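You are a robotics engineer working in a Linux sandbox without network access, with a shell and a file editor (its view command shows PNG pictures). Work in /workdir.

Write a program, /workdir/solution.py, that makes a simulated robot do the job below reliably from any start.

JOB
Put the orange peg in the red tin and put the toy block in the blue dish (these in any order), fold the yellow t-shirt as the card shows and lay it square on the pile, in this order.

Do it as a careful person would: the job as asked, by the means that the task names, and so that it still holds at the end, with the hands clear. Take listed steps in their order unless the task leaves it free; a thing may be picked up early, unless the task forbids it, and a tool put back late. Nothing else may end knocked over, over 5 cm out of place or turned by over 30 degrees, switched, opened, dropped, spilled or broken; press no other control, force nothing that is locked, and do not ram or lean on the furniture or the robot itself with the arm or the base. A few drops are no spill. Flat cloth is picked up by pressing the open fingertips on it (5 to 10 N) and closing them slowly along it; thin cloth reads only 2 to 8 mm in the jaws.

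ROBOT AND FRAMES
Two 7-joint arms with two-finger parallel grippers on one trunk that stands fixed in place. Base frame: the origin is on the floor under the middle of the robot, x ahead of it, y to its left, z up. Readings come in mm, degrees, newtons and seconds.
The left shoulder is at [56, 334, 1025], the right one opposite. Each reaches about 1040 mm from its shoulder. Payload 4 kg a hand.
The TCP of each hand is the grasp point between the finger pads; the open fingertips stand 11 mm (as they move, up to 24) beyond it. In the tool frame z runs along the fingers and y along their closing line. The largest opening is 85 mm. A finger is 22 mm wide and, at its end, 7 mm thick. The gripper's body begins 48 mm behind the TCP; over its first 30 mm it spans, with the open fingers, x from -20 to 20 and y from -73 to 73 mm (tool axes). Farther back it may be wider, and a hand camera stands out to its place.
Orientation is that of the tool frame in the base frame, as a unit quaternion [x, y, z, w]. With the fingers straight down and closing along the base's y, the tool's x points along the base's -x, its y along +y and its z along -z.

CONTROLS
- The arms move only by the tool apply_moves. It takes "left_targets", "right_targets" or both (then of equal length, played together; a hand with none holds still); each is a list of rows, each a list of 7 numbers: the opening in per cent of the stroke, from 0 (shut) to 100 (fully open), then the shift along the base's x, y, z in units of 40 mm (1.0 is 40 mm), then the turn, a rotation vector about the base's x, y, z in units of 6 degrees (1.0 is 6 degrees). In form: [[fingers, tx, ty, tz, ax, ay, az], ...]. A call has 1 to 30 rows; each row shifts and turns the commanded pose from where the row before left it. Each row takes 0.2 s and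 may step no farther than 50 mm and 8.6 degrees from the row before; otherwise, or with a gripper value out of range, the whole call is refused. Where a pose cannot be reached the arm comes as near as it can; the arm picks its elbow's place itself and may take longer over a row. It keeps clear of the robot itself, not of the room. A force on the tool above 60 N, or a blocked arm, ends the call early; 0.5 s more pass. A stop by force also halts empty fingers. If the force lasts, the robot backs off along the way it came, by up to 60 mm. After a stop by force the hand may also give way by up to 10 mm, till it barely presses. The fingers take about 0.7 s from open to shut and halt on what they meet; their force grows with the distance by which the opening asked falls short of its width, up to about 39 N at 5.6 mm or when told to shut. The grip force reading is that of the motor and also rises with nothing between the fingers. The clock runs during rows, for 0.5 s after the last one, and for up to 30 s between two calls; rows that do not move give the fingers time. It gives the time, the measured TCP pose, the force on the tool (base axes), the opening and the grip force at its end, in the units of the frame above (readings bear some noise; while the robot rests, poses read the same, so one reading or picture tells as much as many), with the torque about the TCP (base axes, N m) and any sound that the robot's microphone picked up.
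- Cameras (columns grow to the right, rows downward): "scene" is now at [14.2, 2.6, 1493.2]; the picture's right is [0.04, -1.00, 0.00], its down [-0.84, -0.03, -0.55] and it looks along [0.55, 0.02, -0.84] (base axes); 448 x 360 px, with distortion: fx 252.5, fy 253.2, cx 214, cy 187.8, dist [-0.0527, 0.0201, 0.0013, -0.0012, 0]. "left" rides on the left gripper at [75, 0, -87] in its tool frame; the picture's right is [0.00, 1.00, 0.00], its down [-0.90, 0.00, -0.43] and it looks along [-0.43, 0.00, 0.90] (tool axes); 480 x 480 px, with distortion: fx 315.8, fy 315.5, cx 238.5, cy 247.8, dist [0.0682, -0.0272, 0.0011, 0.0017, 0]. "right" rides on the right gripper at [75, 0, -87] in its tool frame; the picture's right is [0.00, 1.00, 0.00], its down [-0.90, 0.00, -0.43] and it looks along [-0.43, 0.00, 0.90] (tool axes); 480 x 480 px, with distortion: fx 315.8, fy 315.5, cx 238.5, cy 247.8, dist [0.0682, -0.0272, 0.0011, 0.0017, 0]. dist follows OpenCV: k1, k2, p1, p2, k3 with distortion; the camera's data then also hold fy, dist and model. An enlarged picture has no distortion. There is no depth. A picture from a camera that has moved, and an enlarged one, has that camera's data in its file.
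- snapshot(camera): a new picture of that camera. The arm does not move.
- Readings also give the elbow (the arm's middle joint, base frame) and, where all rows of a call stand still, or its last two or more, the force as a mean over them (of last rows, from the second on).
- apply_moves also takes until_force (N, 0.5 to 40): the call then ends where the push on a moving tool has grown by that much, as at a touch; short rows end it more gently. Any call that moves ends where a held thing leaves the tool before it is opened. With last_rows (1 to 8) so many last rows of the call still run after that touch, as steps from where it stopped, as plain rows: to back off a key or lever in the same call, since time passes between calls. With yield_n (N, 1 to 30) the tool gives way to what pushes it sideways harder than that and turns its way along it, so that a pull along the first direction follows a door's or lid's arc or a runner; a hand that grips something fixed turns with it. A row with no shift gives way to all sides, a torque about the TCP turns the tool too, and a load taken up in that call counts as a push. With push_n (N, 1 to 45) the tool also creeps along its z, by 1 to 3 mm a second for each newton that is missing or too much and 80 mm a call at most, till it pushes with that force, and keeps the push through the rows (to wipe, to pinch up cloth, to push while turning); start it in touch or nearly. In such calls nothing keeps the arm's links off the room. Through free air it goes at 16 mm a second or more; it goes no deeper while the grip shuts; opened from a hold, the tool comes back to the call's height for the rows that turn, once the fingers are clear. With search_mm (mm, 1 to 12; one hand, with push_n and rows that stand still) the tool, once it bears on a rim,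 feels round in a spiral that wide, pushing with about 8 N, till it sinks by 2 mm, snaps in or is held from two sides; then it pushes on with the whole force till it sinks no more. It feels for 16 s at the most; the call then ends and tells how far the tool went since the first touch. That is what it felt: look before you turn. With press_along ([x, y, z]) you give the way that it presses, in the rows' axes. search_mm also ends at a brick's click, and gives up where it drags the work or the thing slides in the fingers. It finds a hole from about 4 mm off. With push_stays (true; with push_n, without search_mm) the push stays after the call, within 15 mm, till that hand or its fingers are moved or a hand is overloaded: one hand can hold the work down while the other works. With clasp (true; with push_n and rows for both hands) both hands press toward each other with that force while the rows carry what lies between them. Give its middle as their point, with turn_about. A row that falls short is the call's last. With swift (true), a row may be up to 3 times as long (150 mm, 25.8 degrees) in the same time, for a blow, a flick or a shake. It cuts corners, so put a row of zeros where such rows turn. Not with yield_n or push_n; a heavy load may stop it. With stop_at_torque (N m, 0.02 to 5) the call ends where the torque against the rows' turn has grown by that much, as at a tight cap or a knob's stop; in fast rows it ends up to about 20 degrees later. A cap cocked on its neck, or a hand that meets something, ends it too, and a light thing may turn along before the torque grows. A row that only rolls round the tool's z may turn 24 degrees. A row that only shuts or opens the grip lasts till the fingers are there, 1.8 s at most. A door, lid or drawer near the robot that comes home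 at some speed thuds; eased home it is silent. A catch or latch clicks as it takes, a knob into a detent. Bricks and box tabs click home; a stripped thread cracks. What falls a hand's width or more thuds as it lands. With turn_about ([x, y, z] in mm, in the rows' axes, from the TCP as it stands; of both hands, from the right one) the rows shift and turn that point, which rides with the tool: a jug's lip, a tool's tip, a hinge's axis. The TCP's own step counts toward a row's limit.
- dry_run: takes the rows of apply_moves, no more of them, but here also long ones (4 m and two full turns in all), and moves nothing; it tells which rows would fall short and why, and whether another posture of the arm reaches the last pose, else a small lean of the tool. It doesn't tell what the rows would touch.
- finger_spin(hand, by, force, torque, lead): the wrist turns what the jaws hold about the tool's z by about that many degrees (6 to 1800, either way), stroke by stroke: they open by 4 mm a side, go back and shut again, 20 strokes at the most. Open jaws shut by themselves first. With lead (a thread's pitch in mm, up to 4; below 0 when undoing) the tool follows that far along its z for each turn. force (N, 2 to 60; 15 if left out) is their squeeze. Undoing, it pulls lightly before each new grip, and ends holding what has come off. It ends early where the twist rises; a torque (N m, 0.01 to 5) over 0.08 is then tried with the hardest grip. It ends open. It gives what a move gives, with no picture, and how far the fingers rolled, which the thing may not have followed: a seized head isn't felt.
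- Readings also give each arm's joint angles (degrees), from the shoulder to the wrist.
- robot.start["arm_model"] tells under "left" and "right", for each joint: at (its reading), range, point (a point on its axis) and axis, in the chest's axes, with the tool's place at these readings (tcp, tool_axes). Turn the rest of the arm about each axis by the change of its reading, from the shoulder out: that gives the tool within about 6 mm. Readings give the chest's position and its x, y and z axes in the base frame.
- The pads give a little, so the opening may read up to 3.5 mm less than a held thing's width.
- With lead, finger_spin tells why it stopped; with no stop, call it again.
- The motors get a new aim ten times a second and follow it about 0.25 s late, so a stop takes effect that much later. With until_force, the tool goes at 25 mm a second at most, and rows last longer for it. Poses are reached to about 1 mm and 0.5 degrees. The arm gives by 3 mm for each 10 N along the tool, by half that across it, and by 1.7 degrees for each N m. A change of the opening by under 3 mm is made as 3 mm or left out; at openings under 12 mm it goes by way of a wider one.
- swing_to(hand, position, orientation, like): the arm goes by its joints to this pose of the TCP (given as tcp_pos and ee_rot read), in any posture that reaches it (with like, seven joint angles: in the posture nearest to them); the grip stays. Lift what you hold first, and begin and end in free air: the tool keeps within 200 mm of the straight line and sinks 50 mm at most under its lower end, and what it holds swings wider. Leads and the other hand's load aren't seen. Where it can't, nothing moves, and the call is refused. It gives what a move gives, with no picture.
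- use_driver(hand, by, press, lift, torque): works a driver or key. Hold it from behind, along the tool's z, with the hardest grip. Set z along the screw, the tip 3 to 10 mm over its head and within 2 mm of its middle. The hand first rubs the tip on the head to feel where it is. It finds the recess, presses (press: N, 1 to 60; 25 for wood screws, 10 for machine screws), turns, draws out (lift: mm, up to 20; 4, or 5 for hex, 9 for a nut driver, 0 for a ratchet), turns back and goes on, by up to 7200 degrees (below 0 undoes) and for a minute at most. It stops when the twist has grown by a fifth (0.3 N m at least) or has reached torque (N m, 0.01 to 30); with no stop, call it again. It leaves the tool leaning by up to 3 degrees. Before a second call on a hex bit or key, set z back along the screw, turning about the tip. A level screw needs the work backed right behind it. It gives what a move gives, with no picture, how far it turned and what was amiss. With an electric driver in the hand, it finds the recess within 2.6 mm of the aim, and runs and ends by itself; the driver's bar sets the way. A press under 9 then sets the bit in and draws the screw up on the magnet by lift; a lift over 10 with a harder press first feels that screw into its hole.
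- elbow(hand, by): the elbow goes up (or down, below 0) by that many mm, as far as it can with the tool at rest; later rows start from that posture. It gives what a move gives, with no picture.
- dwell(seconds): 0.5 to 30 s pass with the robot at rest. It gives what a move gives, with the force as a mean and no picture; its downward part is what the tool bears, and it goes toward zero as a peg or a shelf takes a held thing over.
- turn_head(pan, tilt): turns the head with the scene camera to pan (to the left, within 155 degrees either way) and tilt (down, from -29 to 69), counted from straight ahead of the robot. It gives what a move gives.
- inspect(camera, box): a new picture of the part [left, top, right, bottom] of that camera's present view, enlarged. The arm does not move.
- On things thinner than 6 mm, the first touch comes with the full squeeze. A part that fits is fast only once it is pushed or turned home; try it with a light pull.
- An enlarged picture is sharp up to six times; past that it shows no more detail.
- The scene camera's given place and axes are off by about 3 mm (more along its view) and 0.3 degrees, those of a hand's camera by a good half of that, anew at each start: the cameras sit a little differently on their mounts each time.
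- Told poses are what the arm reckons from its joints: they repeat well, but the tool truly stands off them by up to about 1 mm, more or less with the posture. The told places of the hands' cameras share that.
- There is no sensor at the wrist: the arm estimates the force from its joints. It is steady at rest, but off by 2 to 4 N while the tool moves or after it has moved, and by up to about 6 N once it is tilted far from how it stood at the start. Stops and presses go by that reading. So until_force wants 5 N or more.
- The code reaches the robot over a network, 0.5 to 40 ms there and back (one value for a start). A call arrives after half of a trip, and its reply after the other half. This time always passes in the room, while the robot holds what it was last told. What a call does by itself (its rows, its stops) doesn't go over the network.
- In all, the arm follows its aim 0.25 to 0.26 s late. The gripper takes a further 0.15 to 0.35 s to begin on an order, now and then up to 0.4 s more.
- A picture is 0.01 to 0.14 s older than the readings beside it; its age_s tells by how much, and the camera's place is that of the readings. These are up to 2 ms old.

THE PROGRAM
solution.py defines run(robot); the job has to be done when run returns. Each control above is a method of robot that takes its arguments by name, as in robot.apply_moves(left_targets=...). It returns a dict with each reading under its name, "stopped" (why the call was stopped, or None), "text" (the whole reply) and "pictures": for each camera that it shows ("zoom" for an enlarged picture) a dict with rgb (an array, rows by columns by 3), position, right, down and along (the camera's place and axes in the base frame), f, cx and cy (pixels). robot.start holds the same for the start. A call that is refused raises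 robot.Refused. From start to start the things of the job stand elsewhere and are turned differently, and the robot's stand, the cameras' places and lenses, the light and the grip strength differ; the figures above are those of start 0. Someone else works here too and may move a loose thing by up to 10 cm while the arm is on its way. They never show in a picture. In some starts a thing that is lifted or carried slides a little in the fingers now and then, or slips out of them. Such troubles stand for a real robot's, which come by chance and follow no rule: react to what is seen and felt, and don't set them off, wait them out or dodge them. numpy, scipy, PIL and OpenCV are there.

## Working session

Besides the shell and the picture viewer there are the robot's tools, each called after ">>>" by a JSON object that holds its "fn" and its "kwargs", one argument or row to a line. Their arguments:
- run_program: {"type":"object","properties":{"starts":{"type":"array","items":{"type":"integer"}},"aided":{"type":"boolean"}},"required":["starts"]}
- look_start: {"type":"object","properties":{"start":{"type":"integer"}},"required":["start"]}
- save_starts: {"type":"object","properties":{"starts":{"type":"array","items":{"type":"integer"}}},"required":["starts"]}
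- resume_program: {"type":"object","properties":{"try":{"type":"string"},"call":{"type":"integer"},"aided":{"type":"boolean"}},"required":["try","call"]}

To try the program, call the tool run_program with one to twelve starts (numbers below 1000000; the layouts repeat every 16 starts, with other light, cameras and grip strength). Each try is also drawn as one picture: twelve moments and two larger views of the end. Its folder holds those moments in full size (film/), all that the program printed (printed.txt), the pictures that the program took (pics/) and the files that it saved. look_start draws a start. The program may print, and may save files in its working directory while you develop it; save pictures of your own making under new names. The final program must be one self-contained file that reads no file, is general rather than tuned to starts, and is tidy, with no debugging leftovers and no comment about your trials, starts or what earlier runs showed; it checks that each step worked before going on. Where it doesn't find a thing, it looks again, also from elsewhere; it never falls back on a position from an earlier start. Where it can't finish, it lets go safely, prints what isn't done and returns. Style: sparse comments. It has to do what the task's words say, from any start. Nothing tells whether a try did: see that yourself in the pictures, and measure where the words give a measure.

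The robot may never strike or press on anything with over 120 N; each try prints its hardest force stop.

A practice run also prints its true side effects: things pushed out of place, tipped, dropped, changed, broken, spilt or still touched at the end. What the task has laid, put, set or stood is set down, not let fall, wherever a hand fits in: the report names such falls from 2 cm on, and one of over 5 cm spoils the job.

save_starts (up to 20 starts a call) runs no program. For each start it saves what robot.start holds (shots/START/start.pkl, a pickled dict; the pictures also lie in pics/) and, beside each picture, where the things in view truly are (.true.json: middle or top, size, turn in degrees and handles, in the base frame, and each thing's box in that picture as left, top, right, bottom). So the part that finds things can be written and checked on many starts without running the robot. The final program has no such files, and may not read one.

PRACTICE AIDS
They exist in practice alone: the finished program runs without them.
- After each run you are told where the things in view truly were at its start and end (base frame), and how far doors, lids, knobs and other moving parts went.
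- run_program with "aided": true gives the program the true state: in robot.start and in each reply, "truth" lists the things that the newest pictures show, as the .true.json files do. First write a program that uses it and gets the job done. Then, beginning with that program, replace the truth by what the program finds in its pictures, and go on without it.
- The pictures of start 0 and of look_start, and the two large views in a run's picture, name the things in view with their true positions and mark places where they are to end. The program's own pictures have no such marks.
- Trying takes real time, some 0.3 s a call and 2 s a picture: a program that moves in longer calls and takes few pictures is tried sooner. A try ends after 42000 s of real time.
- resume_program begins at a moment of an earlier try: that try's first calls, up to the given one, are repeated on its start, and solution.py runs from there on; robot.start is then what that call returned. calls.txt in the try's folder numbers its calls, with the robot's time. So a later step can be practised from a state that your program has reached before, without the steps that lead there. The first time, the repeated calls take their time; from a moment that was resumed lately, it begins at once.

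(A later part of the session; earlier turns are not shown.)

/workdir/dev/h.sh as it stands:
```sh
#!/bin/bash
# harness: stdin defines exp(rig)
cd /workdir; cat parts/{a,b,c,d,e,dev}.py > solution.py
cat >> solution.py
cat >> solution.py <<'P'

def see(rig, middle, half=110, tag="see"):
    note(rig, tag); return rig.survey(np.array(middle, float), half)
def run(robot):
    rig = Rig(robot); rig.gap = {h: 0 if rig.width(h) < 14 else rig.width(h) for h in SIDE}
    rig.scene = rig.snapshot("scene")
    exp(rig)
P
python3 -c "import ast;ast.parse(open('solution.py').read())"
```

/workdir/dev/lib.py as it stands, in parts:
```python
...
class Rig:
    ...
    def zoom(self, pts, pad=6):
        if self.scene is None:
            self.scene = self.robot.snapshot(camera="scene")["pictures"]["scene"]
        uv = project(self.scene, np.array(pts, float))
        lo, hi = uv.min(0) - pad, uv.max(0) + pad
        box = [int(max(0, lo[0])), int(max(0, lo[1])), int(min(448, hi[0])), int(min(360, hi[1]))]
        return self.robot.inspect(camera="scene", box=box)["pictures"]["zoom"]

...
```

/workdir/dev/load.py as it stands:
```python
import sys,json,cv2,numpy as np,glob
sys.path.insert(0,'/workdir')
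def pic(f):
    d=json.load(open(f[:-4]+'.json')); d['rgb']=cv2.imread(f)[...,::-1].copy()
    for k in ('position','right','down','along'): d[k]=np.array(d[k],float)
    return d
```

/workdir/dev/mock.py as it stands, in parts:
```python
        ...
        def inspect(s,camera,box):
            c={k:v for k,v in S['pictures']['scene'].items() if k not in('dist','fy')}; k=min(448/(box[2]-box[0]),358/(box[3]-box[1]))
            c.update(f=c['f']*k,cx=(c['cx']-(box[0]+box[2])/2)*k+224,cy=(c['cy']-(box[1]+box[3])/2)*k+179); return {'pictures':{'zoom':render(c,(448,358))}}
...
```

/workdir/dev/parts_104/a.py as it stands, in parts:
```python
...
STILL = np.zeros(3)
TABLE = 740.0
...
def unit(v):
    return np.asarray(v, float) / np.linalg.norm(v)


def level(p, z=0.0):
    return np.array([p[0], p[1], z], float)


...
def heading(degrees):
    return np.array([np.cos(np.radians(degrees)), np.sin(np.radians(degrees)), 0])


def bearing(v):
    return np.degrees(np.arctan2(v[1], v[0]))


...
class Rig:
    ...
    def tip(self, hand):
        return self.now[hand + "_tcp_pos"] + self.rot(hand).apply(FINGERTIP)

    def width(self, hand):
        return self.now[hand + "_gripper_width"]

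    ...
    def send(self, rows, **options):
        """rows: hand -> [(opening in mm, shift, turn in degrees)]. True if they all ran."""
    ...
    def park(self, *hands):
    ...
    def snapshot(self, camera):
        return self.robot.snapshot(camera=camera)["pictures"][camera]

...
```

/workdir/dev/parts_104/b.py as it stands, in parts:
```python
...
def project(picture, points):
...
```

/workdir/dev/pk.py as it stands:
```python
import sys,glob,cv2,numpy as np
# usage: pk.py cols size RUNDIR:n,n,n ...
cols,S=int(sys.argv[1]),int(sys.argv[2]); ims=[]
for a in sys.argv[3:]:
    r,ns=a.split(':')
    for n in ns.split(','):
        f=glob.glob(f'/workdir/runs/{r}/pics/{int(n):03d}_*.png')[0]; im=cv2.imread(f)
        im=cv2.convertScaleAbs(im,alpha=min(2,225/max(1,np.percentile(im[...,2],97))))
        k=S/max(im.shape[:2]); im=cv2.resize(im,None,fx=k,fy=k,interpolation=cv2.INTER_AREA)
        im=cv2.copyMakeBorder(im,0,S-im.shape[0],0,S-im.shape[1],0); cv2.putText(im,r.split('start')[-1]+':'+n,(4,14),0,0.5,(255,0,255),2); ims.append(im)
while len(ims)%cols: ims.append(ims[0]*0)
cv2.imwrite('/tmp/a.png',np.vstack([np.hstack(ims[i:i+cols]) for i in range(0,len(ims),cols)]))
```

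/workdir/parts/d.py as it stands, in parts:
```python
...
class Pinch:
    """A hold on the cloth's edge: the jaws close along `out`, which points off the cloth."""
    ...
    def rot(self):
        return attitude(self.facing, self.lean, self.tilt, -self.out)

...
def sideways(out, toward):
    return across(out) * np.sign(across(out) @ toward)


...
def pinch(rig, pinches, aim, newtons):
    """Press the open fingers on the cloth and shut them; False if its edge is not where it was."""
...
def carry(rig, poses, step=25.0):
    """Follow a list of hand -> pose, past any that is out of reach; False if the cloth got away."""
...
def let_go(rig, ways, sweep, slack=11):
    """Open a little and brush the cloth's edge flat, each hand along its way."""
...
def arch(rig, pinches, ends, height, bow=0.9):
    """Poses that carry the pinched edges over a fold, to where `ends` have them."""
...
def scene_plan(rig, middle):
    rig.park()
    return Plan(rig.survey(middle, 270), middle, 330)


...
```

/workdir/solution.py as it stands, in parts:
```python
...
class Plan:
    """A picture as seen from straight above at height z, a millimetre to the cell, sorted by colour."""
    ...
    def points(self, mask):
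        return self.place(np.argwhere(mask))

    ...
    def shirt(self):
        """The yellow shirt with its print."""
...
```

>>> {"fn": "resume_program", "kwargs": {
  "try": "104_start209",
  "call": 125
}}

```text
start 209: the program ran to its end; ended at 183 s after 6 calls; force stops 0; side effects: none; picture: runs/109_start209/film.png
truly, at the start (base frame, mm): orange peg middle [466.0, 226.0, 748.0], turned 7.0 degrees; red tin top [501.0, 402.0, 744.0], turned -116.0 degrees; toy block middle [700.0, -307.0, 756.0], turned -131.0 degrees; blue dish top [695.0, -420.0, 744.0], turned -90.0 degrees; yellow t-shirt middle [625.0, -10.0, 742.0], its own corners (two of the hem, then the upper outer ends) [[420.0, 141.0, 742.0], [420.0, -161.0, 743.0], [726.0, -240.0, 743.0], [726.0, 220.0, 743.0]], the middle of its top edge [805.0, -10.0, 742.0], 100% lying open; folded green t-shirt middle [530.0, -380.0, 791.0], turned -90.0 degrees; folded cream t-shirt middle [532.0, -375.0, 770.0], turned -89.0 degrees; folded blue t-shirt middle [527.0, -381.0, 750.0], turned -91.0 degrees; blue dish middle [695.0, -420.0, 750.0], turned -90.0 degrees; red tin middle [501.0, 402.0, 760.0], turned -116.0 degrees
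truly, at the end (base frame, mm): orange peg middle [502.0, 402.0, 752.0], turned 10.0 degrees; red tin top [501.0, 402.0, 744.0], turned -116.0 degrees; yellow t-shirt middle [560.0, -11.0, 747.0], its own corners (two of the hem, then the upper outer ends) [[748.0, 47.0, 757.0], [750.0, -17.0, 760.0], [500.0, -200.0, 749.0], [455.0, -25.0, 758.0]], the middle of its top edge [383.0, 3.0, 741.0], 64% lying open; folding card middle [955.0, -78.0, 873.0], turned -89.0 degrees; red tin middle [501.0, 402.0, 760.0], turned -116.0 degrees; folded cream t-shirt middle [532.0, -375.0, 770.0], turned -89.0 degrees; folded green t-shirt middle [530.0, -380.0, 791.0], turned -90.0 degrees; folded blue t-shirt middle [527.0, -381.0, 750.0], turned -91.0 degrees
[430. 559. 969.] 40.5 177.7 [-16.3, 20.5, 21.9, 92.5, -8.2, 68.7, 39.8]
[430. 559. 969.] 40.5 180.8 [-16.5, 20.5, 21.7, 92.4, -8.2, 68.8, 39.8]
[431. 560. 999.] 40.5 182.8 [-16.8, 19.0, 21.0, 88.6, -7.0, 73.7, 38.7]
```

```bash
cd /workdir && cp dev/final_104.py solution.py; r=$(ls runs | tail -1); n=$(ls runs/$r/pics | grep png | tail -3 | cut -c1-3 | paste -sd,); python3 dev/pk.py 3 270 $r:$n
```

```text
(no output)
```

View /tmp/a.png

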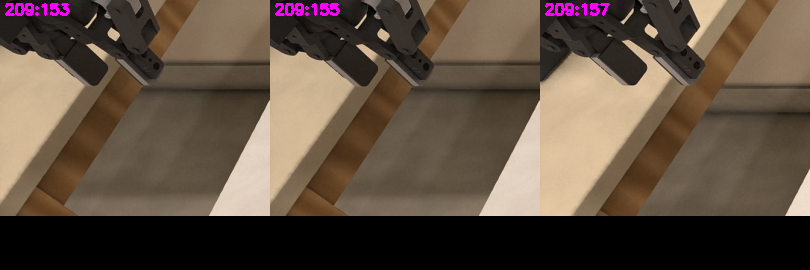

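```bash
cd /workdir && sed -n 103,114p runs/104_start209/calls.txt; cp runs/109_start209/solution.py solution.py
```

```text
103 142.0 s snapshot
104 143.6 s apply_moves
105 144.9 s apply_moves
106 146.8 s apply_moves
107 147.6 s apply_moves
108 151.9 s apply_moves
109 153.2 s apply_moves
110 154.6 s apply_moves
111 156.5 s apply_moves
112 160.6 s apply_moves
113 160.6 s inspect
114 160.8 s inspect
```

>>> {"fn": "resume_program", "kwargs": {
  "try": "104_start209",
  "call": 110
}}

```text
start 209: the program ran to its end; ended at 160 s after 6 calls; force stops 0; side effects: none; picture: runs/110_start209/film.png
truly, at the start (base frame, mm): orange peg middle [466.0, 226.0, 748.0], turned 7.0 degrees; red tin top [501.0, 402.0, 744.0], turned -116.0 degrees; toy block middle [700.0, -307.0, 756.0], turned -131.0 degrees; blue dish top [695.0, -420.0, 744.0], turned -90.0 degrees; yellow t-shirt middle [625.0, -10.0, 742.0], its own corners (two of the hem, then the upper outer ends) [[420.0, 141.0, 742.0], [420.0, -161.0, 743.0], [726.0, -240.0, 743.0], [726.0, 220.0, 743.0]], the middle of its top edge [805.0, -10.0, 742.0], 100% lying open; folded green t-shirt middle [530.0, -380.0, 791.0], turned -90.0 degrees; folded cream t-shirt middle [532.0, -375.0, 770.0], turned -89.0 degrees; folded blue t-shirt middle [527.0, -381.0, 750.0], turned -91.0 degrees; blue dish middle [695.0, -420.0, 750.0], turned -90.0 degrees; red tin middle [501.0, 402.0, 760.0], turned -116.0 degrees
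truly, at the end (base frame, mm): orange peg middle [502.0, 402.0, 752.0], turned 10.0 degrees; red tin top [501.0, 402.0, 744.0], turned -116.0 degrees; toy block middle [696.0, -419.0, 760.0], turned -98.0 degrees; blue dish top [695.0, -420.0, 744.0], turned -90.0 degrees; yellow t-shirt middle [555.0, -20.0, 745.0], its own corners (two of the hem, then the upper outer ends) [[745.0, 47.0, 757.0], [754.0, -143.0, 742.0], [460.0, -220.0, 750.0], [453.0, -23.0, 758.0]], the middle of its top edge [383.0, 4.0, 739.0], 77% lying open; folded green t-shirt middle [530.0, -380.0, 791.0], turned -90.0 degrees; folded cream t-shirt middle [532.0, -375.0, 770.0], turned -89.0 degrees; folded blue t-shirt middle [527.0, -381.0, 750.0], turned -91.0 degrees; blue dish middle [695.0, -420.0, 750.0], turned -90.0 degrees; red tin middle [501.0, 402.0, 760.0], turned -116.0 degrees
[488. -33. 802.] 24.4 154.6 [47.9, 46.7, 13.9, 78.8, -11.9, 56.2, -58.5]
[488. -32. 801.] 40.5 157.6 [47.8, 46.7, 14.2, 79.0, -12.7, 56.1, -57.8]
[488. -32. 831.] 40.5 159.6 [48.0, 44.3, 14.5, 77.5, -11.5, 59.7, -58.7]
```

```bash
cd /workdir && cp dev/final_104.py solution.py; r=$(ls runs | tail -1); n=$(ls runs/$r/pics | grep png | tail -3 | cut -c1-3 | paste -sd,); python3 dev/pk.py 3 330 $r:$n
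```

```text
(no output)
```

View /tmp/a.png

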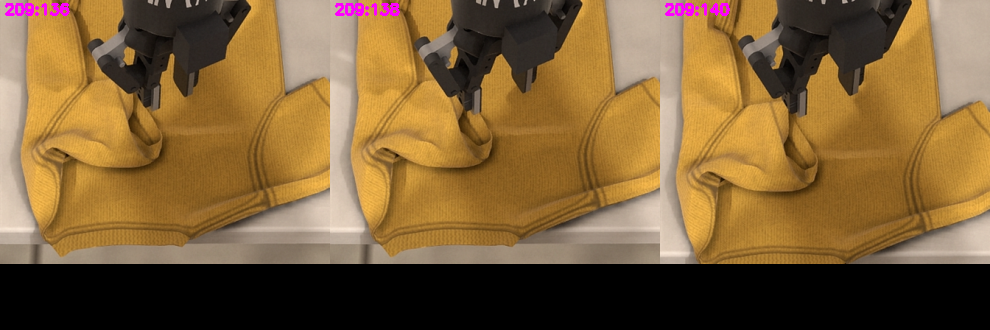

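```bash
cd /workdir && python3 dev/pk.py 4 400 104_start209:103,120,125,137 104_start189:103,120,125,137
```

```text
Traceback (most recent call last):
  File "/workdir/dev/pk.py", line 7, in <module>
    f=glob.glob(f'/workdir/runs/{r}/pics/{int(n):03d}_*.png')[0]; im=cv2.imread(f)
      ~~~~~~~~~~~~~~~~~~~~~~~~~~~~~~~~~~~~~~~~~~~~~~~~~~~~~~~^^^
IndexError: list index out of range
```

View /tmp/a.png

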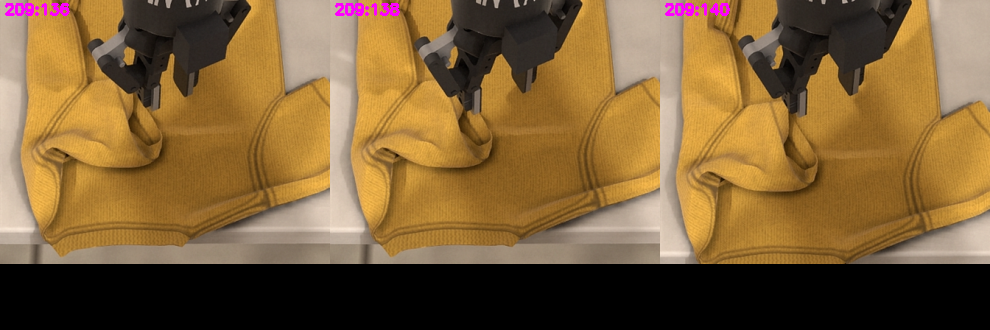

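```bash
cd /workdir && python3 dev/pk.py 4 400 104_start209:103,120,125,137 104_start180:103,120,125,137
```

```text
Traceback (most recent call last):
  File "/workdir/dev/pk.py", line 7, in <module>
    f=glob.glob(f'/workdir/runs/{r}/pics/{int(n):03d}_*.png')[0]; im=cv2.imread(f)
      ~~~~~~~~~~~~~~~~~~~~~~~~~~~~~~~~~~~~~~~~~~~~~~~~~~~~~~~^^^
IndexError: list index out of range
```

View /tmp/a.png

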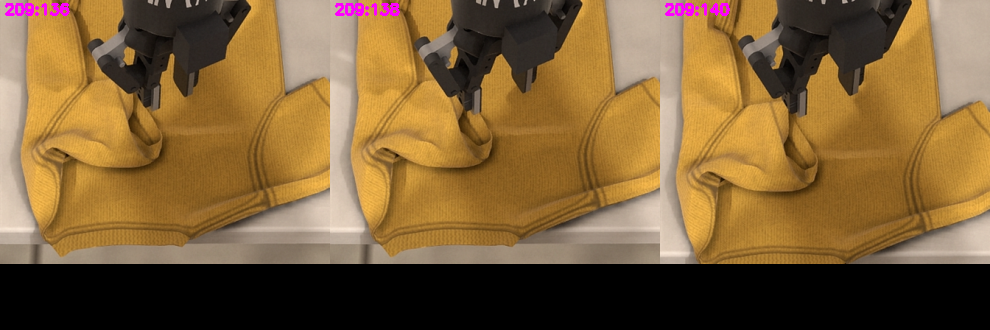

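```bash
cd /workdir && n=$(ls runs/104_start209/pics | grep png | cut -c1-3 | awk '$1>=103 && $1<=137' | paste -sd,); echo $n; m=$(ls runs/104_start180/pics | grep png | cut -c1-3 | awk '$1>=103 && $1<=137' | paste -sd,); python3 dev/pk.py 5 340 104_start209:$n 104_start180:$m && echo ok
```

```text
103,108,120,124,137
ok
```

View /tmp/a.png

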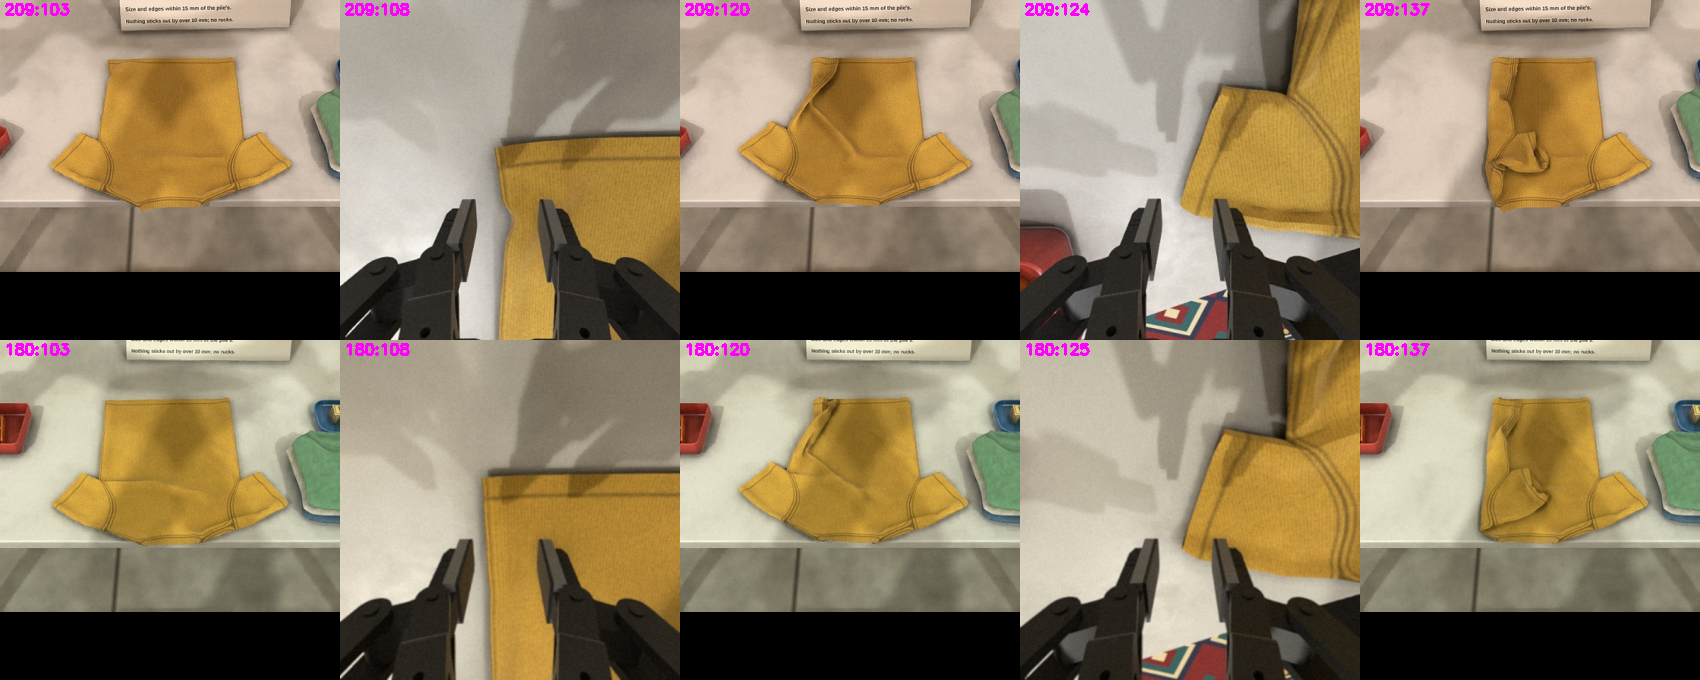

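```bash
cd /workdir && cat dev/fin2.py; cat dev/big.py; python3 dev/fin2.py 104; ls dev | tr '\n' ' '; ls runs | head -5; ls runs/001_start0/pics | head -20
```

```text
import sys,re; sys.path[:0]=['/workdir/dev','/workdir']
from load import *
from solution import *
# usage: fin2.py RUN: last hand picture against the true pile (199 x 180), and the last picture of tin and dish
ims=[]
for r in [r for k in sys.argv[1].split(',') for r in sorted(glob.glob(f'/workdir/runs/{k}*'),key=lambda r:int(r.split('start')[-1]))]:
    n=int(r.split('start')[-1])
    T={t['name']:t for t in json.load(open(f'/workdir/shots/{n%16}/pics/000_scene.true.json'))['things'] if 'centre' in t}['folded green t-shirt']
    pile=Box(level(T['centre'],801),heading(T['yaw']+90),199,180); p=pic(sorted(glob.glob(r+'/pics/*right.png'))[-1])
    plan=Plan(p,pile.middle,135,812); c=plan.points(plan.shirt())
    if len(c)>1000:
        own=(c-pile.middle)@np.stack([pile.axis,across(pile.axis)],1)
        ext=np.r_[-own[:,0].min()-99.5,own[:,0].max()-99.5,-own[:,1].min()-90,own[:,1].max()-90]; b=box_round(c).along(X)
        print(n,'near/far/right/left',ext.round().astype(int),'%d x %d'%(b.length,b.width),'turn %.0f'%(bearing(b.axis)-bearing(pile.axis)),'fill %.2f'%(len(c)/b.length/b.width))
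    im=np.ascontiguousarray(plan.rgb[...,::-1]); im=cv2.convertScaleAbs(im,alpha=min(2,225/max(1,np.percentile(im[...,2],97))))
    cv2.polylines(im,[np.int32((pile.corners()[:,:2]-plan.corner)[:,::-1])],True,(255,0,0),1)
    im=cv2.resize(im[::-1,::-1],(260,260),interpolation=cv2.INTER_CUBIC); cv2.putText(im,str(n),(4,14),0,0.55,(255,0,255),2); ims.append(im)
while len(ims)%6: ims.append(ims[0]*0)
cv2.imwrite('/tmp/a.png',np.vstack([np.hstack(ims[i:i+6]) for i in range(0,len(ims),6)]))
import sys,re; sys.path[:0]=['/workdir/dev','/workdir']
from load import *
from solution import *
# usage: big.py RUN:START ...: last picture of the pile from above, large, with a 10 mm scale
ims=[]
for a in sys.argv[1:]:
    k,n=a.split(':'); n=int(n); r=f'/workdir/runs/{k}_start{n}'
    T={t['name']:t for t in json.load(open(f'/workdir/shots/{n%16}/pics/000_scene.true.json'))['things'] if 'centre' in t}['folded green t-shirt']
    pile=Box(level(T['centre'],801),heading(T['yaw']+90),199,180)
    f=sorted(glob.glob(r+'/pics/*right.png'))[-1]
    plan=Plan(pic(f),pile.middle,135,812)
    im=np.ascontiguousarray(plan.rgb[...,::-1]); im=cv2.convertScaleAbs(im,alpha=min(2,225/max(1,np.percentile(im[...,2],97))))
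    im=cv2.resize(im,None,fx=2,fy=2,interpolation=cv2.INTER_CUBIC)
    cv2.polylines(im,[np.int32(2*(pile.corners()[:,:2]-plan.corner)[:,::-1])],True,(255,0,0),1)
    im=np.ascontiguousarray(im[::-1,::-1]); cv2.putText(im,a,(4,16),0,0.6,(255,0,255),2); cv2.line(im,(6,30),(36,30),(0,0,255),2); cv2.putText(im,'15mm',(40,35),0,0.45,(0,0,255),1); ims.append(im)
w=min(3,len(ims))
while len(ims)%w: ims.append(ims[0]*0)
cv2.imwrite('/tmp/b.png',np.vstack([np.hstack(ims[i:i+w]) for i in range(0,len(ims),w)]))
176 near/far/right/left [-6 -6  2  5] 187 x 187 turn 0 fill 0.93
178 near/far/right/left [-6 -6  6 -1] 185 x 183 turn 2 fill 0.93
179 near/far/right/left [-8 -2 -4 -1] 190 x 175 turn 0 fill 0.94
183 near/far/right/left [-8 -4 -2 -5] 183 x 172 turn -4 fill 0.95
186 near/far/right/left [ 2 -4  7  5] 192 x 195 turn -3 fill 0.89
187 near/far/right/left [-2 -6 -4 -3] 189 x 173 turn -1 fill 0.93
188 near/far/right/left [  1 -11  -6   3] 188 x 177 turn -0 fill 0.93
189 near/far/right/left [-2  0  7 -5] 194 x 181 turn 1 fill 0.92
190 near/far/right/left [ 2 -8  8 -2] 191 x 178 turn 4 fill 0.92
191 near/far/right/left [-8 -2  9  5] 188 x 194 turn 1 fill 0.91
209 near/far/right/left [-2  4  8 -6] 195 x 179 turn 4 fill 0.90
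ba.py big.py brush.py col.py d_017.py e1.py e2.py e3.py e4.py e5.py e6.py e7.py end.sh exp.py fin.py fin2.py final_063.py final_077.py final_080.py final_089.py final_094.py final_100.py final_104.py four.py g.py grid.py h.sh hem.py keys.py kin.py lab.py laid.py lay.sh layA.py layv.sh lg.sh lib.py load.py loss.py mk.sh mock.py mont.py multi.py offs.py offs2.py ort.py over.py parts_026 parts_027 parts_055 parts_063 parts_077 parts_080 parts_089 parts_094 parts_100 parts_104 pk.py prof.py rel.sh relA.py relv.py rep.sh ruck.py seq.py shear.py shear2.py shear3.py sides.py sl.sh stage.py story.py strip.py sub.py t1.py tab.py tidy.py top.sh turns.py vis.py widths.py 002_start0
003_start1
004_start1
005_start1
007_start1ls: cannot access 'runs/001_start0/pics': No such file or directory
```

```bash
cd /workdir && dev/h.sh <<'E'
def exp(rig):
    rig.park()
    px = project(rig.scene, np.array([955., -78, 860]))
    rig.robot.inspect(camera="scene", box=[int(px[0]-52), int(px[1]-38), int(px[0]+52), int(px[1]+38)])
E
```

```text
(no output)
```

>>> {"fn": "resume_program", "kwargs": {
  "try": "104_start209",
  "call": 110
}}

```text
start 209: the program ran to its end; ended at 159 s after 3 calls; force stops 0; side effects: none; picture: runs/111_start209/film.png
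truly, at the start (base frame, mm): orange peg middle [466.0, 226.0, 748.0], turned 7.0 degrees; red tin top [501.0, 402.0, 744.0], turned -116.0 degrees; toy block middle [700.0, -307.0, 756.0], turned -131.0 degrees; blue dish top [695.0, -420.0, 744.0], turned -90.0 degrees; yellow t-shirt middle [625.0, -10.0, 742.0], its own corners (two of the hem, then the upper outer ends) [[420.0, 141.0, 742.0], [420.0, -161.0, 743.0], [726.0, -240.0, 743.0], [726.0, 220.0, 743.0]], the middle of its top edge [805.0, -10.0, 742.0], 100% lying open; folded green t-shirt middle [530.0, -380.0, 791.0], turned -90.0 degrees; folded cream t-shirt middle [532.0, -375.0, 770.0], turned -89.0 degrees; folded blue t-shirt middle [527.0, -381.0, 750.0], turned -91.0 degrees; blue dish middle [695.0, -420.0, 750.0], turned -90.0 degrees; red tin middle [501.0, 402.0, 760.0], turned -116.0 degrees
truly, at the end (base frame, mm): orange peg middle [502.0, 402.0, 752.0], turned 10.0 degrees; red tin top [501.0, 402.0, 744.0], turned -116.0 degrees; toy block middle [696.0, -419.0, 760.0], turned -98.0 degrees; blue dish top [695.0, -420.0, 744.0], turned -90.0 degrees; yellow t-shirt middle [555.0, -20.0, 745.0], its own corners (two of the hem, then the upper outer ends) [[745.0, 47.0, 757.0], [754.0, -143.0, 742.0], [460.0, -220.0, 750.0], [453.0, -23.0, 758.0]], the middle of its top edge [383.0, 4.0, 739.0], 77% lying open; folded green t-shirt middle [530.0, -380.0, 791.0], turned -90.0 degrees; red tin middle [501.0, 402.0, 760.0], turned -116.0 degrees; folded cream t-shirt middle [532.0, -375.0, 770.0], turned -89.0 degrees; folded blue t-shirt middle [527.0, -381.0, 750.0], turned -91.0 degrees; blue dish middle [695.0, -420.0, 750.0], turned -90.0 degrees
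```

```bash
cd /workdir && cp dev/final_104.py solution.py; r=$(ls runs | tail -1); n=$(ls runs/$r/pics | grep png | tail -1 | cut -c1-3 | paste -sd,); python3 dev/pk.py 1 700 $r:$n
```

```text
(no output)
```

View /tmp/a.png

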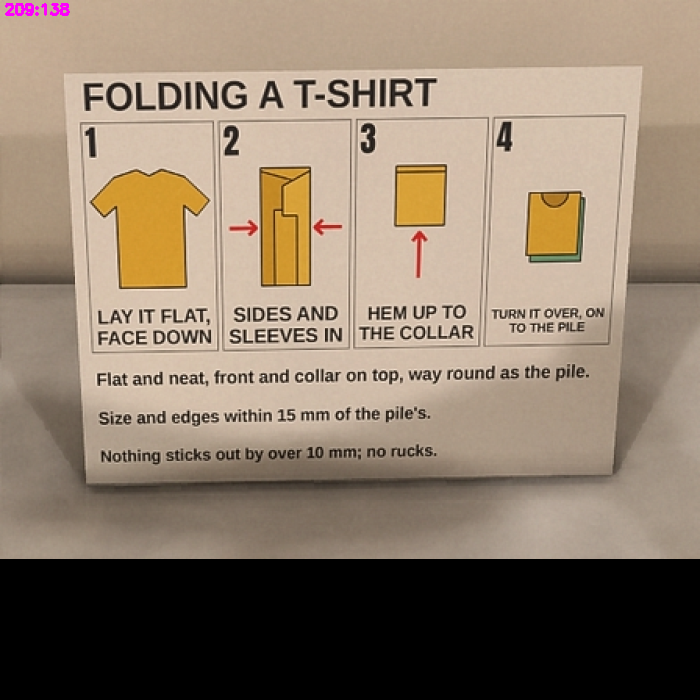

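```bash
cd /workdir && dev/h.sh <<'E'
def exp(rig):
    H = "left"
    def look():
        m = rig.tip(H)
        print(np.round(m), rig.width(H), bearing(rig.rot(H).apply(X)))
        px = project(rig.scene, m)
        rig.robot.inspect(camera="scene", box=[int(px[0]-28), int(px[1]-20), int(px[0]+28), int(px[1]+36)])
        rig.snapshot(H)
    look()
    f = level(rig.rot(H).apply(X)); f = unit(f); o = sideways(f, Y)
    p = Pinch(level(rig.tip(H) + 21*o, TABLE), o, f, 0, 21)
    f2 = heading(25); o2 = sideways(f2, -Y)
    q = Pinch(np.array([488., -33, TABLE]) - 18*o2 + 21*o2, o2, f2, 0, 21)
    poses = arch(rig, {H: p}, {H: q}, 10)
    for part in (poses[:2], poses[2:4], poses[4:6], poses[6:]):
        carry(rig, part); look()
E
```

```text
(no output)
```

>>> {"fn": "resume_program", "kwargs": {
  "try": "104_start209",
  "call": 107
}}

```text
start 209: the program ran to its end; ended at 154 s after 15 calls; force stops 0; side effects: kt tee is still touched; picture: runs/112_start209/film.png
truly, at the start (base frame, mm): orange peg middle [466.0, 226.0, 748.0], turned 7.0 degrees; red tin top [501.0, 402.0, 744.0], turned -116.0 degrees; toy block middle [700.0, -307.0, 756.0], turned -131.0 degrees; blue dish top [695.0, -420.0, 744.0], turned -90.0 degrees; yellow t-shirt middle [625.0, -10.0, 742.0], its own corners (two of the hem, then the upper outer ends) [[420.0, 141.0, 742.0], [420.0, -161.0, 743.0], [726.0, -240.0, 743.0], [726.0, 220.0, 743.0]], the middle of its top edge [805.0, -10.0, 742.0], 100% lying open; folded green t-shirt middle [530.0, -380.0, 791.0], turned -90.0 degrees; folded cream t-shirt middle [532.0, -375.0, 770.0], turned -89.0 degrees; folded blue t-shirt middle [527.0, -381.0, 750.0], turned -91.0 degrees; blue dish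 middle [695.0, -420.0, 750.0], turned -90.0 degrees; red tin middle [501.0, 402.0, 760.0], turned -116.0 degrees
truly, at the end (base frame, mm): toy block middle [696.0, -419.0, 760.0], turned -98.0 degrees; blue dish top [695.0, -420.0, 744.0], turned -90.0 degrees; yellow t-shirt middle [555.0, -20.0, 746.0], its own corners (two of the hem, then the upper outer ends) [[745.0, 46.0, 756.0], [754.0, -143.0, 742.0], [460.0, -220.0, 750.0], [457.0, -22.0, 763.0]], the middle of its top edge [383.0, 5.0, 740.0], 77% lying open; folded green t-shirt middle [530.0, -380.0, 791.0], turned -90.0 degrees; folded cream t-shirt middle [532.0, -375.0, 770.0], turned -89.0 degrees; folded blue t-shirt middle [527.0, -381.0, 750.0], turned -91.0 degrees; blue dish middle [695.0, -420.0, 750.0], turned -90.0 degrees; red tin middle [501.0, 402.0, 760.0], turned -116.0 degrees
[512. 194. 749.] 2.4 -26.48668020762118
[505. 151. 822.] 2.4 -11.136664201679384
[497.  89. 841.] 2.4 -0.687309883558115
[487.  27. 826.] 2.4 9.641493736309704
[480. -17. 752.] 2.4 24.597734191261495
```

```bash
cd /workdir && cp dev/final_104.py solution.py; r=$(ls runs | tail -1); a=$(ls runs/$r/pics | grep png | tail -10 | grep zoom | cut -c1-3 | paste -sd,); b=$(ls runs/$r/pics | grep png | tail -10 | grep left | cut -c1-3 | paste -sd,); python3 dev/pk.py 5 320 $r:$a,$b
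```

```text
(no output)
```

View /tmp/a.png

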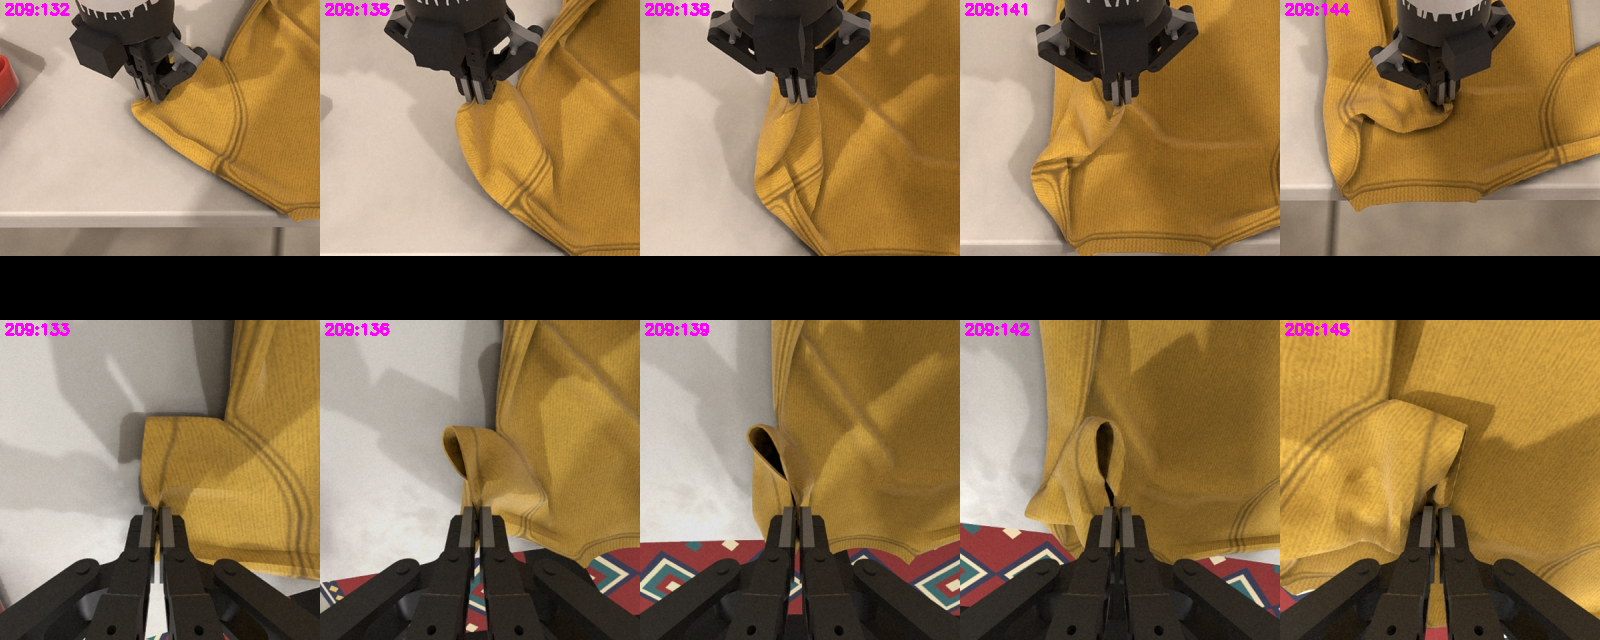

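```bash
cd /workdir && dev/h.sh <<'E'
def exp(rig):
    H = "left"
    f = level(rig.rot(H).apply(X)); f = unit(f); o = sideways(f, Y)
    p = Pinch(level(rig.tip(H) + 21*o, TABLE), o, f, 0, 21)
    f2 = heading(25); o2 = sideways(f2, -Y)
    q = Pinch(np.array([488., -33, TABLE]) - 18*o2 + 21*o2, o2, f2, 0, 21)
    carry(rig, arch(rig, {H: p}, {H: q}, 10, 1.15))
    let_go(rig, {H: q.out}, 10, slack=22)
    scene_plan(rig, np.array([570, 0, TABLE]))
E
```

```text
(no output)
```

>>> {"fn": "resume_program", "kwargs": {
  "try": "104_start209",
  "call": 107
}}

```text
start 209: the program ran to its end; ended at 161 s after 7 calls; force stops 0; side effects: none; picture: runs/113_start209/film.png
truly, at the start (base frame, mm): orange peg middle [466.0, 226.0, 748.0], turned 7.0 degrees; red tin top [501.0, 402.0, 744.0], turned -116.0 degrees; toy block middle [700.0, -307.0, 756.0], turned -131.0 degrees; blue dish top [695.0, -420.0, 744.0], turned -90.0 degrees; yellow t-shirt middle [625.0, -10.0, 742.0], its own corners (two of the hem, then the upper outer ends) [[420.0, 141.0, 742.0], [420.0, -161.0, 743.0], [726.0, -240.0, 743.0], [726.0, 220.0, 743.0]], the middle of its top edge [805.0, -10.0, 742.0], 100% lying open; folded green t-shirt middle [530.0, -380.0, 791.0], turned -90.0 degrees; folded cream t-shirt middle [532.0, -375.0, 770.0], turned -89.0 degrees; folded blue t-shirt middle [527.0, -381.0, 750.0], turned -91.0 degrees; blue dish middle [695.0, -420.0, 750.0], turned -90.0 degrees; red tin middle [501.0, 402.0, 760.0], turned -116.0 degrees
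truly, at the end (base frame, mm): orange peg middle [502.0, 402.0, 752.0], turned 10.0 degrees; red tin top [501.0, 402.0, 744.0], turned -116.0 degrees; toy block middle [696.0, -419.0, 760.0], turned -98.0 degrees; blue dish top [695.0, -420.0, 744.0], turned -90.0 degrees; yellow t-shirt middle [556.0, -20.0, 746.0], its own corners (two of the hem, then the upper outer ends) [[745.0, 47.0, 756.0], [754.0, -143.0, 742.0], [459.0, -220.0, 750.0], [454.0, -22.0, 755.0]], the middle of its top edge [383.0, 5.0, 740.0], 77% lying open; folded green t-shirt middle [530.0, -380.0, 791.0], turned -90.0 degrees; red tin middle [501.0, 402.0, 760.0], turned -116.0 degrees; folded cream t-shirt middle [532.0, -375.0, 770.0], turned -89.0 degrees; folded blue t-shirt middle [527.0, -381.0, 750.0], turned -91.0 degrees; blue dish middle [695.0, -420.0, 750.0], turned -90.0 degrees
```

```bash
cd /workdir && sed -i 's/{H: q}, 10, 1.15)/{H: q}, 10, 1.03)/' solution.py && grep -c '10, 1.03' solution.py
```

```text
1
```

>>> {"fn": "resume_program", "kwargs": {
  "try": "104_start209",
  "call": 107
}}

```text
start 209: the program ran to its end; ended at 161 s after 7 calls; force stops 0; side effects: none; picture: runs/114_start209/film.png
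truly, at the start (base frame, mm): orange peg middle [466.0, 226.0, 748.0], turned 7.0 degrees; red tin top [501.0, 402.0, 744.0], turned -116.0 degrees; toy block middle [700.0, -307.0, 756.0], turned -131.0 degrees; blue dish top [695.0, -420.0, 744.0], turned -90.0 degrees; yellow t-shirt middle [625.0, -10.0, 742.0], its own corners (two of the hem, then the upper outer ends) [[420.0, 141.0, 742.0], [420.0, -161.0, 743.0], [726.0, -240.0, 743.0], [726.0, 220.0, 743.0]], the middle of its top edge [805.0, -10.0, 742.0], 100% lying open; folded green t-shirt middle [530.0, -380.0, 791.0], turned -90.0 degrees; folded cream t-shirt middle [532.0, -375.0, 770.0], turned -89.0 degrees; folded blue t-shirt middle [527.0, -381.0, 750.0], turned -91.0 degrees; blue dish middle [695.0, -420.0, 750.0], turned -90.0 degrees; red tin middle [501.0, 402.0, 760.0], turned -116.0 degrees
truly, at the end (base frame, mm): orange peg middle [502.0, 402.0, 752.0], turned 10.0 degrees; red tin top [501.0, 402.0, 744.0], turned -116.0 degrees; toy block middle [696.0, -419.0, 760.0], turned -98.0 degrees; blue dish top [695.0, -420.0, 744.0], turned -90.0 degrees; yellow t-shirt middle [556.0, -20.0, 746.0], its own corners (two of the hem, then the upper outer ends) [[745.0, 47.0, 757.0], [754.0, -143.0, 742.0], [459.0, -220.0, 750.0], [454.0, -24.0, 758.0]], the middle of its top edge [383.0, 5.0, 740.0], 77% lying open; folded green t-shirt middle [530.0, -380.0, 791.0], turned -90.0 degrees; red tin middle [501.0, 402.0, 760.0], turned -116.0 degrees; folded cream t-shirt middle [532.0, -375.0, 770.0], turned -89.0 degrees; folded blue t-shirt middle [527.0, -381.0, 750.0], turned -91.0 degrees; blue dish middle [695.0, -420.0, 750.0], turned -90.0 degrees
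```

```bash
cd /workdir && cp dev/final_104.py solution.py; cat > dev/last.py <<'E'
import sys; sys.path[:0]=['/workdir/dev','/workdir']
from load import *
from final_104 import *
# usage: last.py RUNDIR[:n] ...: plan of the shirt in the last (or n-th) enlarged picture
ims=[]
for a in sys.argv[1:]:
    r,_,n=a.partition(':'); f=sorted(glob.glob(f'/workdir/runs/{r}/pics/{n}*zoom.png'))[-1]; p=pic(f)
    plan=Plan(p,np.array([600,20,0.]),260); c=plan.points(plan.shirt()); y=(c[:,1].min()+c[:,1].max())/2
    im=Plan(p,np.array([570,y,0]),205).rgb[::-1,::-1,::-1][:,35:-35].copy()
    im=cv2.convertScaleAbs(im,alpha=min(2,225/max(1,np.percentile(im[...,2],97)))); im=cv2.resize(im,None,fx=.75,fy=.75,interpolation=cv2.INTER_AREA)
    cv2.putText(im,a,(4,14),0,.45,(255,0,255),1); ims.append(im)
w=min(6,len(ims))
while len(ims)%w: ims.append(ims[0]*0)
cv2.imwrite('/tmp/a.png',np.vstack([np.hstack(ims[i:i+w]) for i in range(0,len(ims),w)]))
E
python3 dev/last.py 104_start209:137 114_start209 113_start209
```

```text
(no output)
```

View /tmp/a.png

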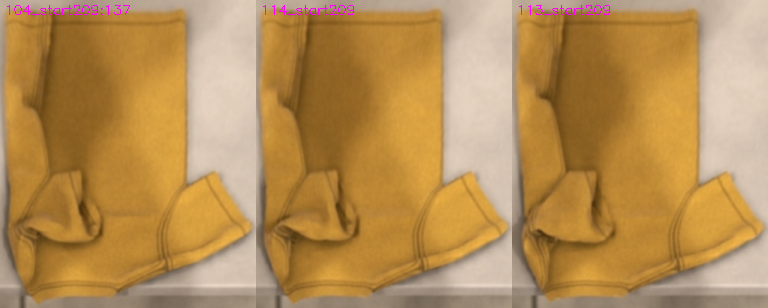

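```bash
cd /workdir && dev/h.sh <<'E'
def exp(rig):
    H = "left"
    D = 7
    f = level(rig.rot(H).apply(X)); f = unit(f); o = sideways(f, Y)
    p = Pinch(np.array([512., 194, TABLE]) + 21*o - D*f, o, f, 0, 21)
    pinch(rig, {H: p}, False, 7); print(np.round(rig.tip(H)), rig.width(H))
    f2 = heading(25); o2 = sideways(f2, -Y)
    q = Pinch(np.array([488., -33, TABLE]) - 18*o2 + 21*o2 - D*f2, o2, f2, 0, 21)
    carry(rig, arch(rig, {H: p}, {H: q}, 10))
    let_go(rig, {H: q.out}, 10, slack=22)
    scene_plan(rig, np.array([570, 0, TABLE]))
E
```

```text
(no output)
```

>>> {"fn": "resume_program", "kwargs": {
  "try": "104_start209",
  "call": 102
}}

```text
start 209: the program ran to its end; ended at 162 s after 13 calls; force stops 0; side effects: none; picture: runs/115_start209/film.png
truly, at the start (base frame, mm): orange peg middle [466.0, 226.0, 748.0], turned 7.0 degrees; red tin top [501.0, 402.0, 744.0], turned -116.0 degrees; toy block middle [700.0, -307.0, 756.0], turned -131.0 degrees; blue dish top [695.0, -420.0, 744.0], turned -90.0 degrees; yellow t-shirt middle [625.0, -10.0, 742.0], its own corners (two of the hem, then the upper outer ends) [[420.0, 141.0, 742.0], [420.0, -161.0, 743.0], [726.0, -240.0, 743.0], [726.0, 220.0, 743.0]], the middle of its top edge [805.0, -10.0, 742.0], 100% lying open; folded green t-shirt middle [530.0, -380.0, 791.0], turned -90.0 degrees; folded cream t-shirt middle [532.0, -375.0, 770.0], turned -89.0 degrees; folded blue t-shirt middle [527.0, -381.0, 750.0], turned -91.0 degrees; blue dish middle [695.0, -420.0, 750.0], turned -90.0 degrees; red tin middle [501.0, 402.0, 760.0], turned -116.0 degrees
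truly, at the end (base frame, mm): orange peg middle [502.0, 402.0, 752.0], turned 10.0 degrees; red tin top [501.0, 402.0, 744.0], turned -116.0 degrees; toy block middle [696.0, -419.0, 760.0], turned -98.0 degrees; blue dish top [695.0, -420.0, 744.0], turned -90.0 degrees; yellow t-shirt middle [555.0, -21.0, 745.0], its own corners (two of the hem, then the upper outer ends) [[746.0, 46.0, 756.0], [754.0, -143.0, 742.0], [459.0, -220.0, 750.0], [467.0, -38.0, 757.0]], the middle of its top edge [382.0, 4.0, 739.0], 77% lying open; folded green t-shirt middle [530.0, -380.0, 791.0], turned -90.0 degrees; red tin middle [501.0, 402.0, 760.0], turned -116.0 degrees; folded cream t-shirt middle [532.0, -375.0, 770.0], turned -89.0 degrees; folded blue t-shirt middle [527.0, -381.0, 750.0], turned -91.0 degrees; blue dish middle [695.0, -420.0, 750.0], turned -90.0 degrees
[506. 197. 748.] 2.8
```

```bash
cd /workdir && dev/h.sh <<'E'
def exp(rig):
    H = "right"
    rig.send({H: [(40, STILL, rig.rot(H).apply(Z)*a) for a in (25, 0, -25, -25, 0, 25, 25, 0, -25)]}, swift=True)
    scene_plan(rig, np.array([570, 0, TABLE]))
E
```

```text
(no output)
```

>>> {"fn": "resume_program", "kwargs": {
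  "try": "104_start180",
  "call": 140
}}

```text
start 180: the program ran to its end; ended at 214 s after 4 calls; force stops 0; side effects: none; picture: runs/116_start180/film.png
truly, at the start (base frame, mm): orange peg middle [518.0, 287.0, 748.0], turned 12.0 degrees; red tin top [655.0, 385.0, 744.0], turned -90.0 degrees; toy block middle [693.0, -256.0, 756.0], turned 173.0 degrees; blue dish top [695.0, -370.0, 744.0], turned -90.0 degrees; yellow t-shirt middle [616.0, 59.0, 742.0], its own corners (two of the hem, then the upper outer ends) [[406.0, 203.0, 742.0], [416.0, -98.0, 742.0], [725.0, -167.0, 743.0], [709.0, 293.0, 743.0]], the middle of its top edge [796.0, 65.0, 742.0], 100% lying open; folded green t-shirt middle [531.0, -330.0, 791.0], turned -90.0 degrees; folded cream t-shirt middle [532.0, -325.0, 770.0], turned -89.0 degrees; folded blue t-shirt middle [527.0, -331.0, 750.0], turned -91.0 degrees; red tin middle [655.0, 385.0, 760.0], turned -90.0 degrees; blue dish middle [695.0, -370.0, 750.0], turned -90.0 degrees
truly, at the end (base frame, mm): orange peg middle [657.0, 386.0, 752.0], turned 7.0 degrees; red tin top [655.0, 385.0, 744.0], turned -90.0 degrees; toy block middle [697.0, -373.0, 760.0], turned 86.0 degrees; blue dish top [695.0, -370.0, 744.0], turned -90.0 degrees; yellow t-shirt middle [564.0, 17.0, 748.0], its own corners (two of the hem, then the upper outer ends) [[749.0, 37.0, 750.0], [756.0, -16.0, 756.0], [453.0, 11.0, 762.0], [472.0, -26.0, 750.0]], the middle of its top edge [392.0, 9.0, 742.0], 51% lying open; folded green t-shirt middle [531.0, -330.0, 791.0], turned -90.0 degrees; folded cream t-shirt middle [532.0, -325.0, 770.0], turned -89.0 degrees; folded blue t-shirt middle [527.0, -331.0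, 750.0], turned -91.0 degrees; red tin middle [655.0, 385.0, 760.0], turned -90.0 degrees; blue dish middle [695.0, -370.0, 750.0], turned -90.0 degrees
```

```bash
cd /workdir && cp dev/final_104.py solution.py; python3 dev/last.py 115_start209 116_start180; cp /tmp/a.png /tmp/c.png
cat > dev/shoulders.py <<'E'
import sys; sys.path[:0]=['/workdir/dev','/workdir']
from load import *
from final_104 import *
# usage: shoulders.py RUN,RUN: collar end of the strip, from the hand camera
ims=[]
for r in [r for k in sys.argv[1].split(',') for r in sorted(glob.glob(f'/workdir/runs/{k}*'),key=lambda r:int(r.split('start')[-1]))]:
    for f in sorted(glob.glob(r+'/pics/*right.png')):
        if int(f.split('/')[-1][:3])<150: continue
        p=pic(f)
        if p['position'][2]<1020: continue
        plan=Plan(p,np.array([600,20,0.]),260); c=plan.points(plan.shirt())
        if len(c)<30000: continue
        y=c[:,1].mean(); im=Plan(p,np.array([c[:,0].min()+100,y,0]),110).rgb[::-1,::-1,::-1].copy()
        im=cv2.convertScaleAbs(im,alpha=min(2,225/max(1,np.percentile(im[...,2],97)))); im=cv2.resize(im,(170,170),interpolation=cv2.INTER_AREA)
        cv2.putText(im,r.split('start')[-1],(4,14),0,.45,(255,0,255),1); ims.append(im); break
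w=min(9,len(ims))
while len(ims)%w: ims.append(ims[0]*0)
cv2.imwrite('/tmp/a.png',np.vstack([np.hstack(ims[i:i+w]) for i in range(0,len(ims),w)]))
E
python3 dev/shoulders.py 094,100,104
```

```text
(no output)
```

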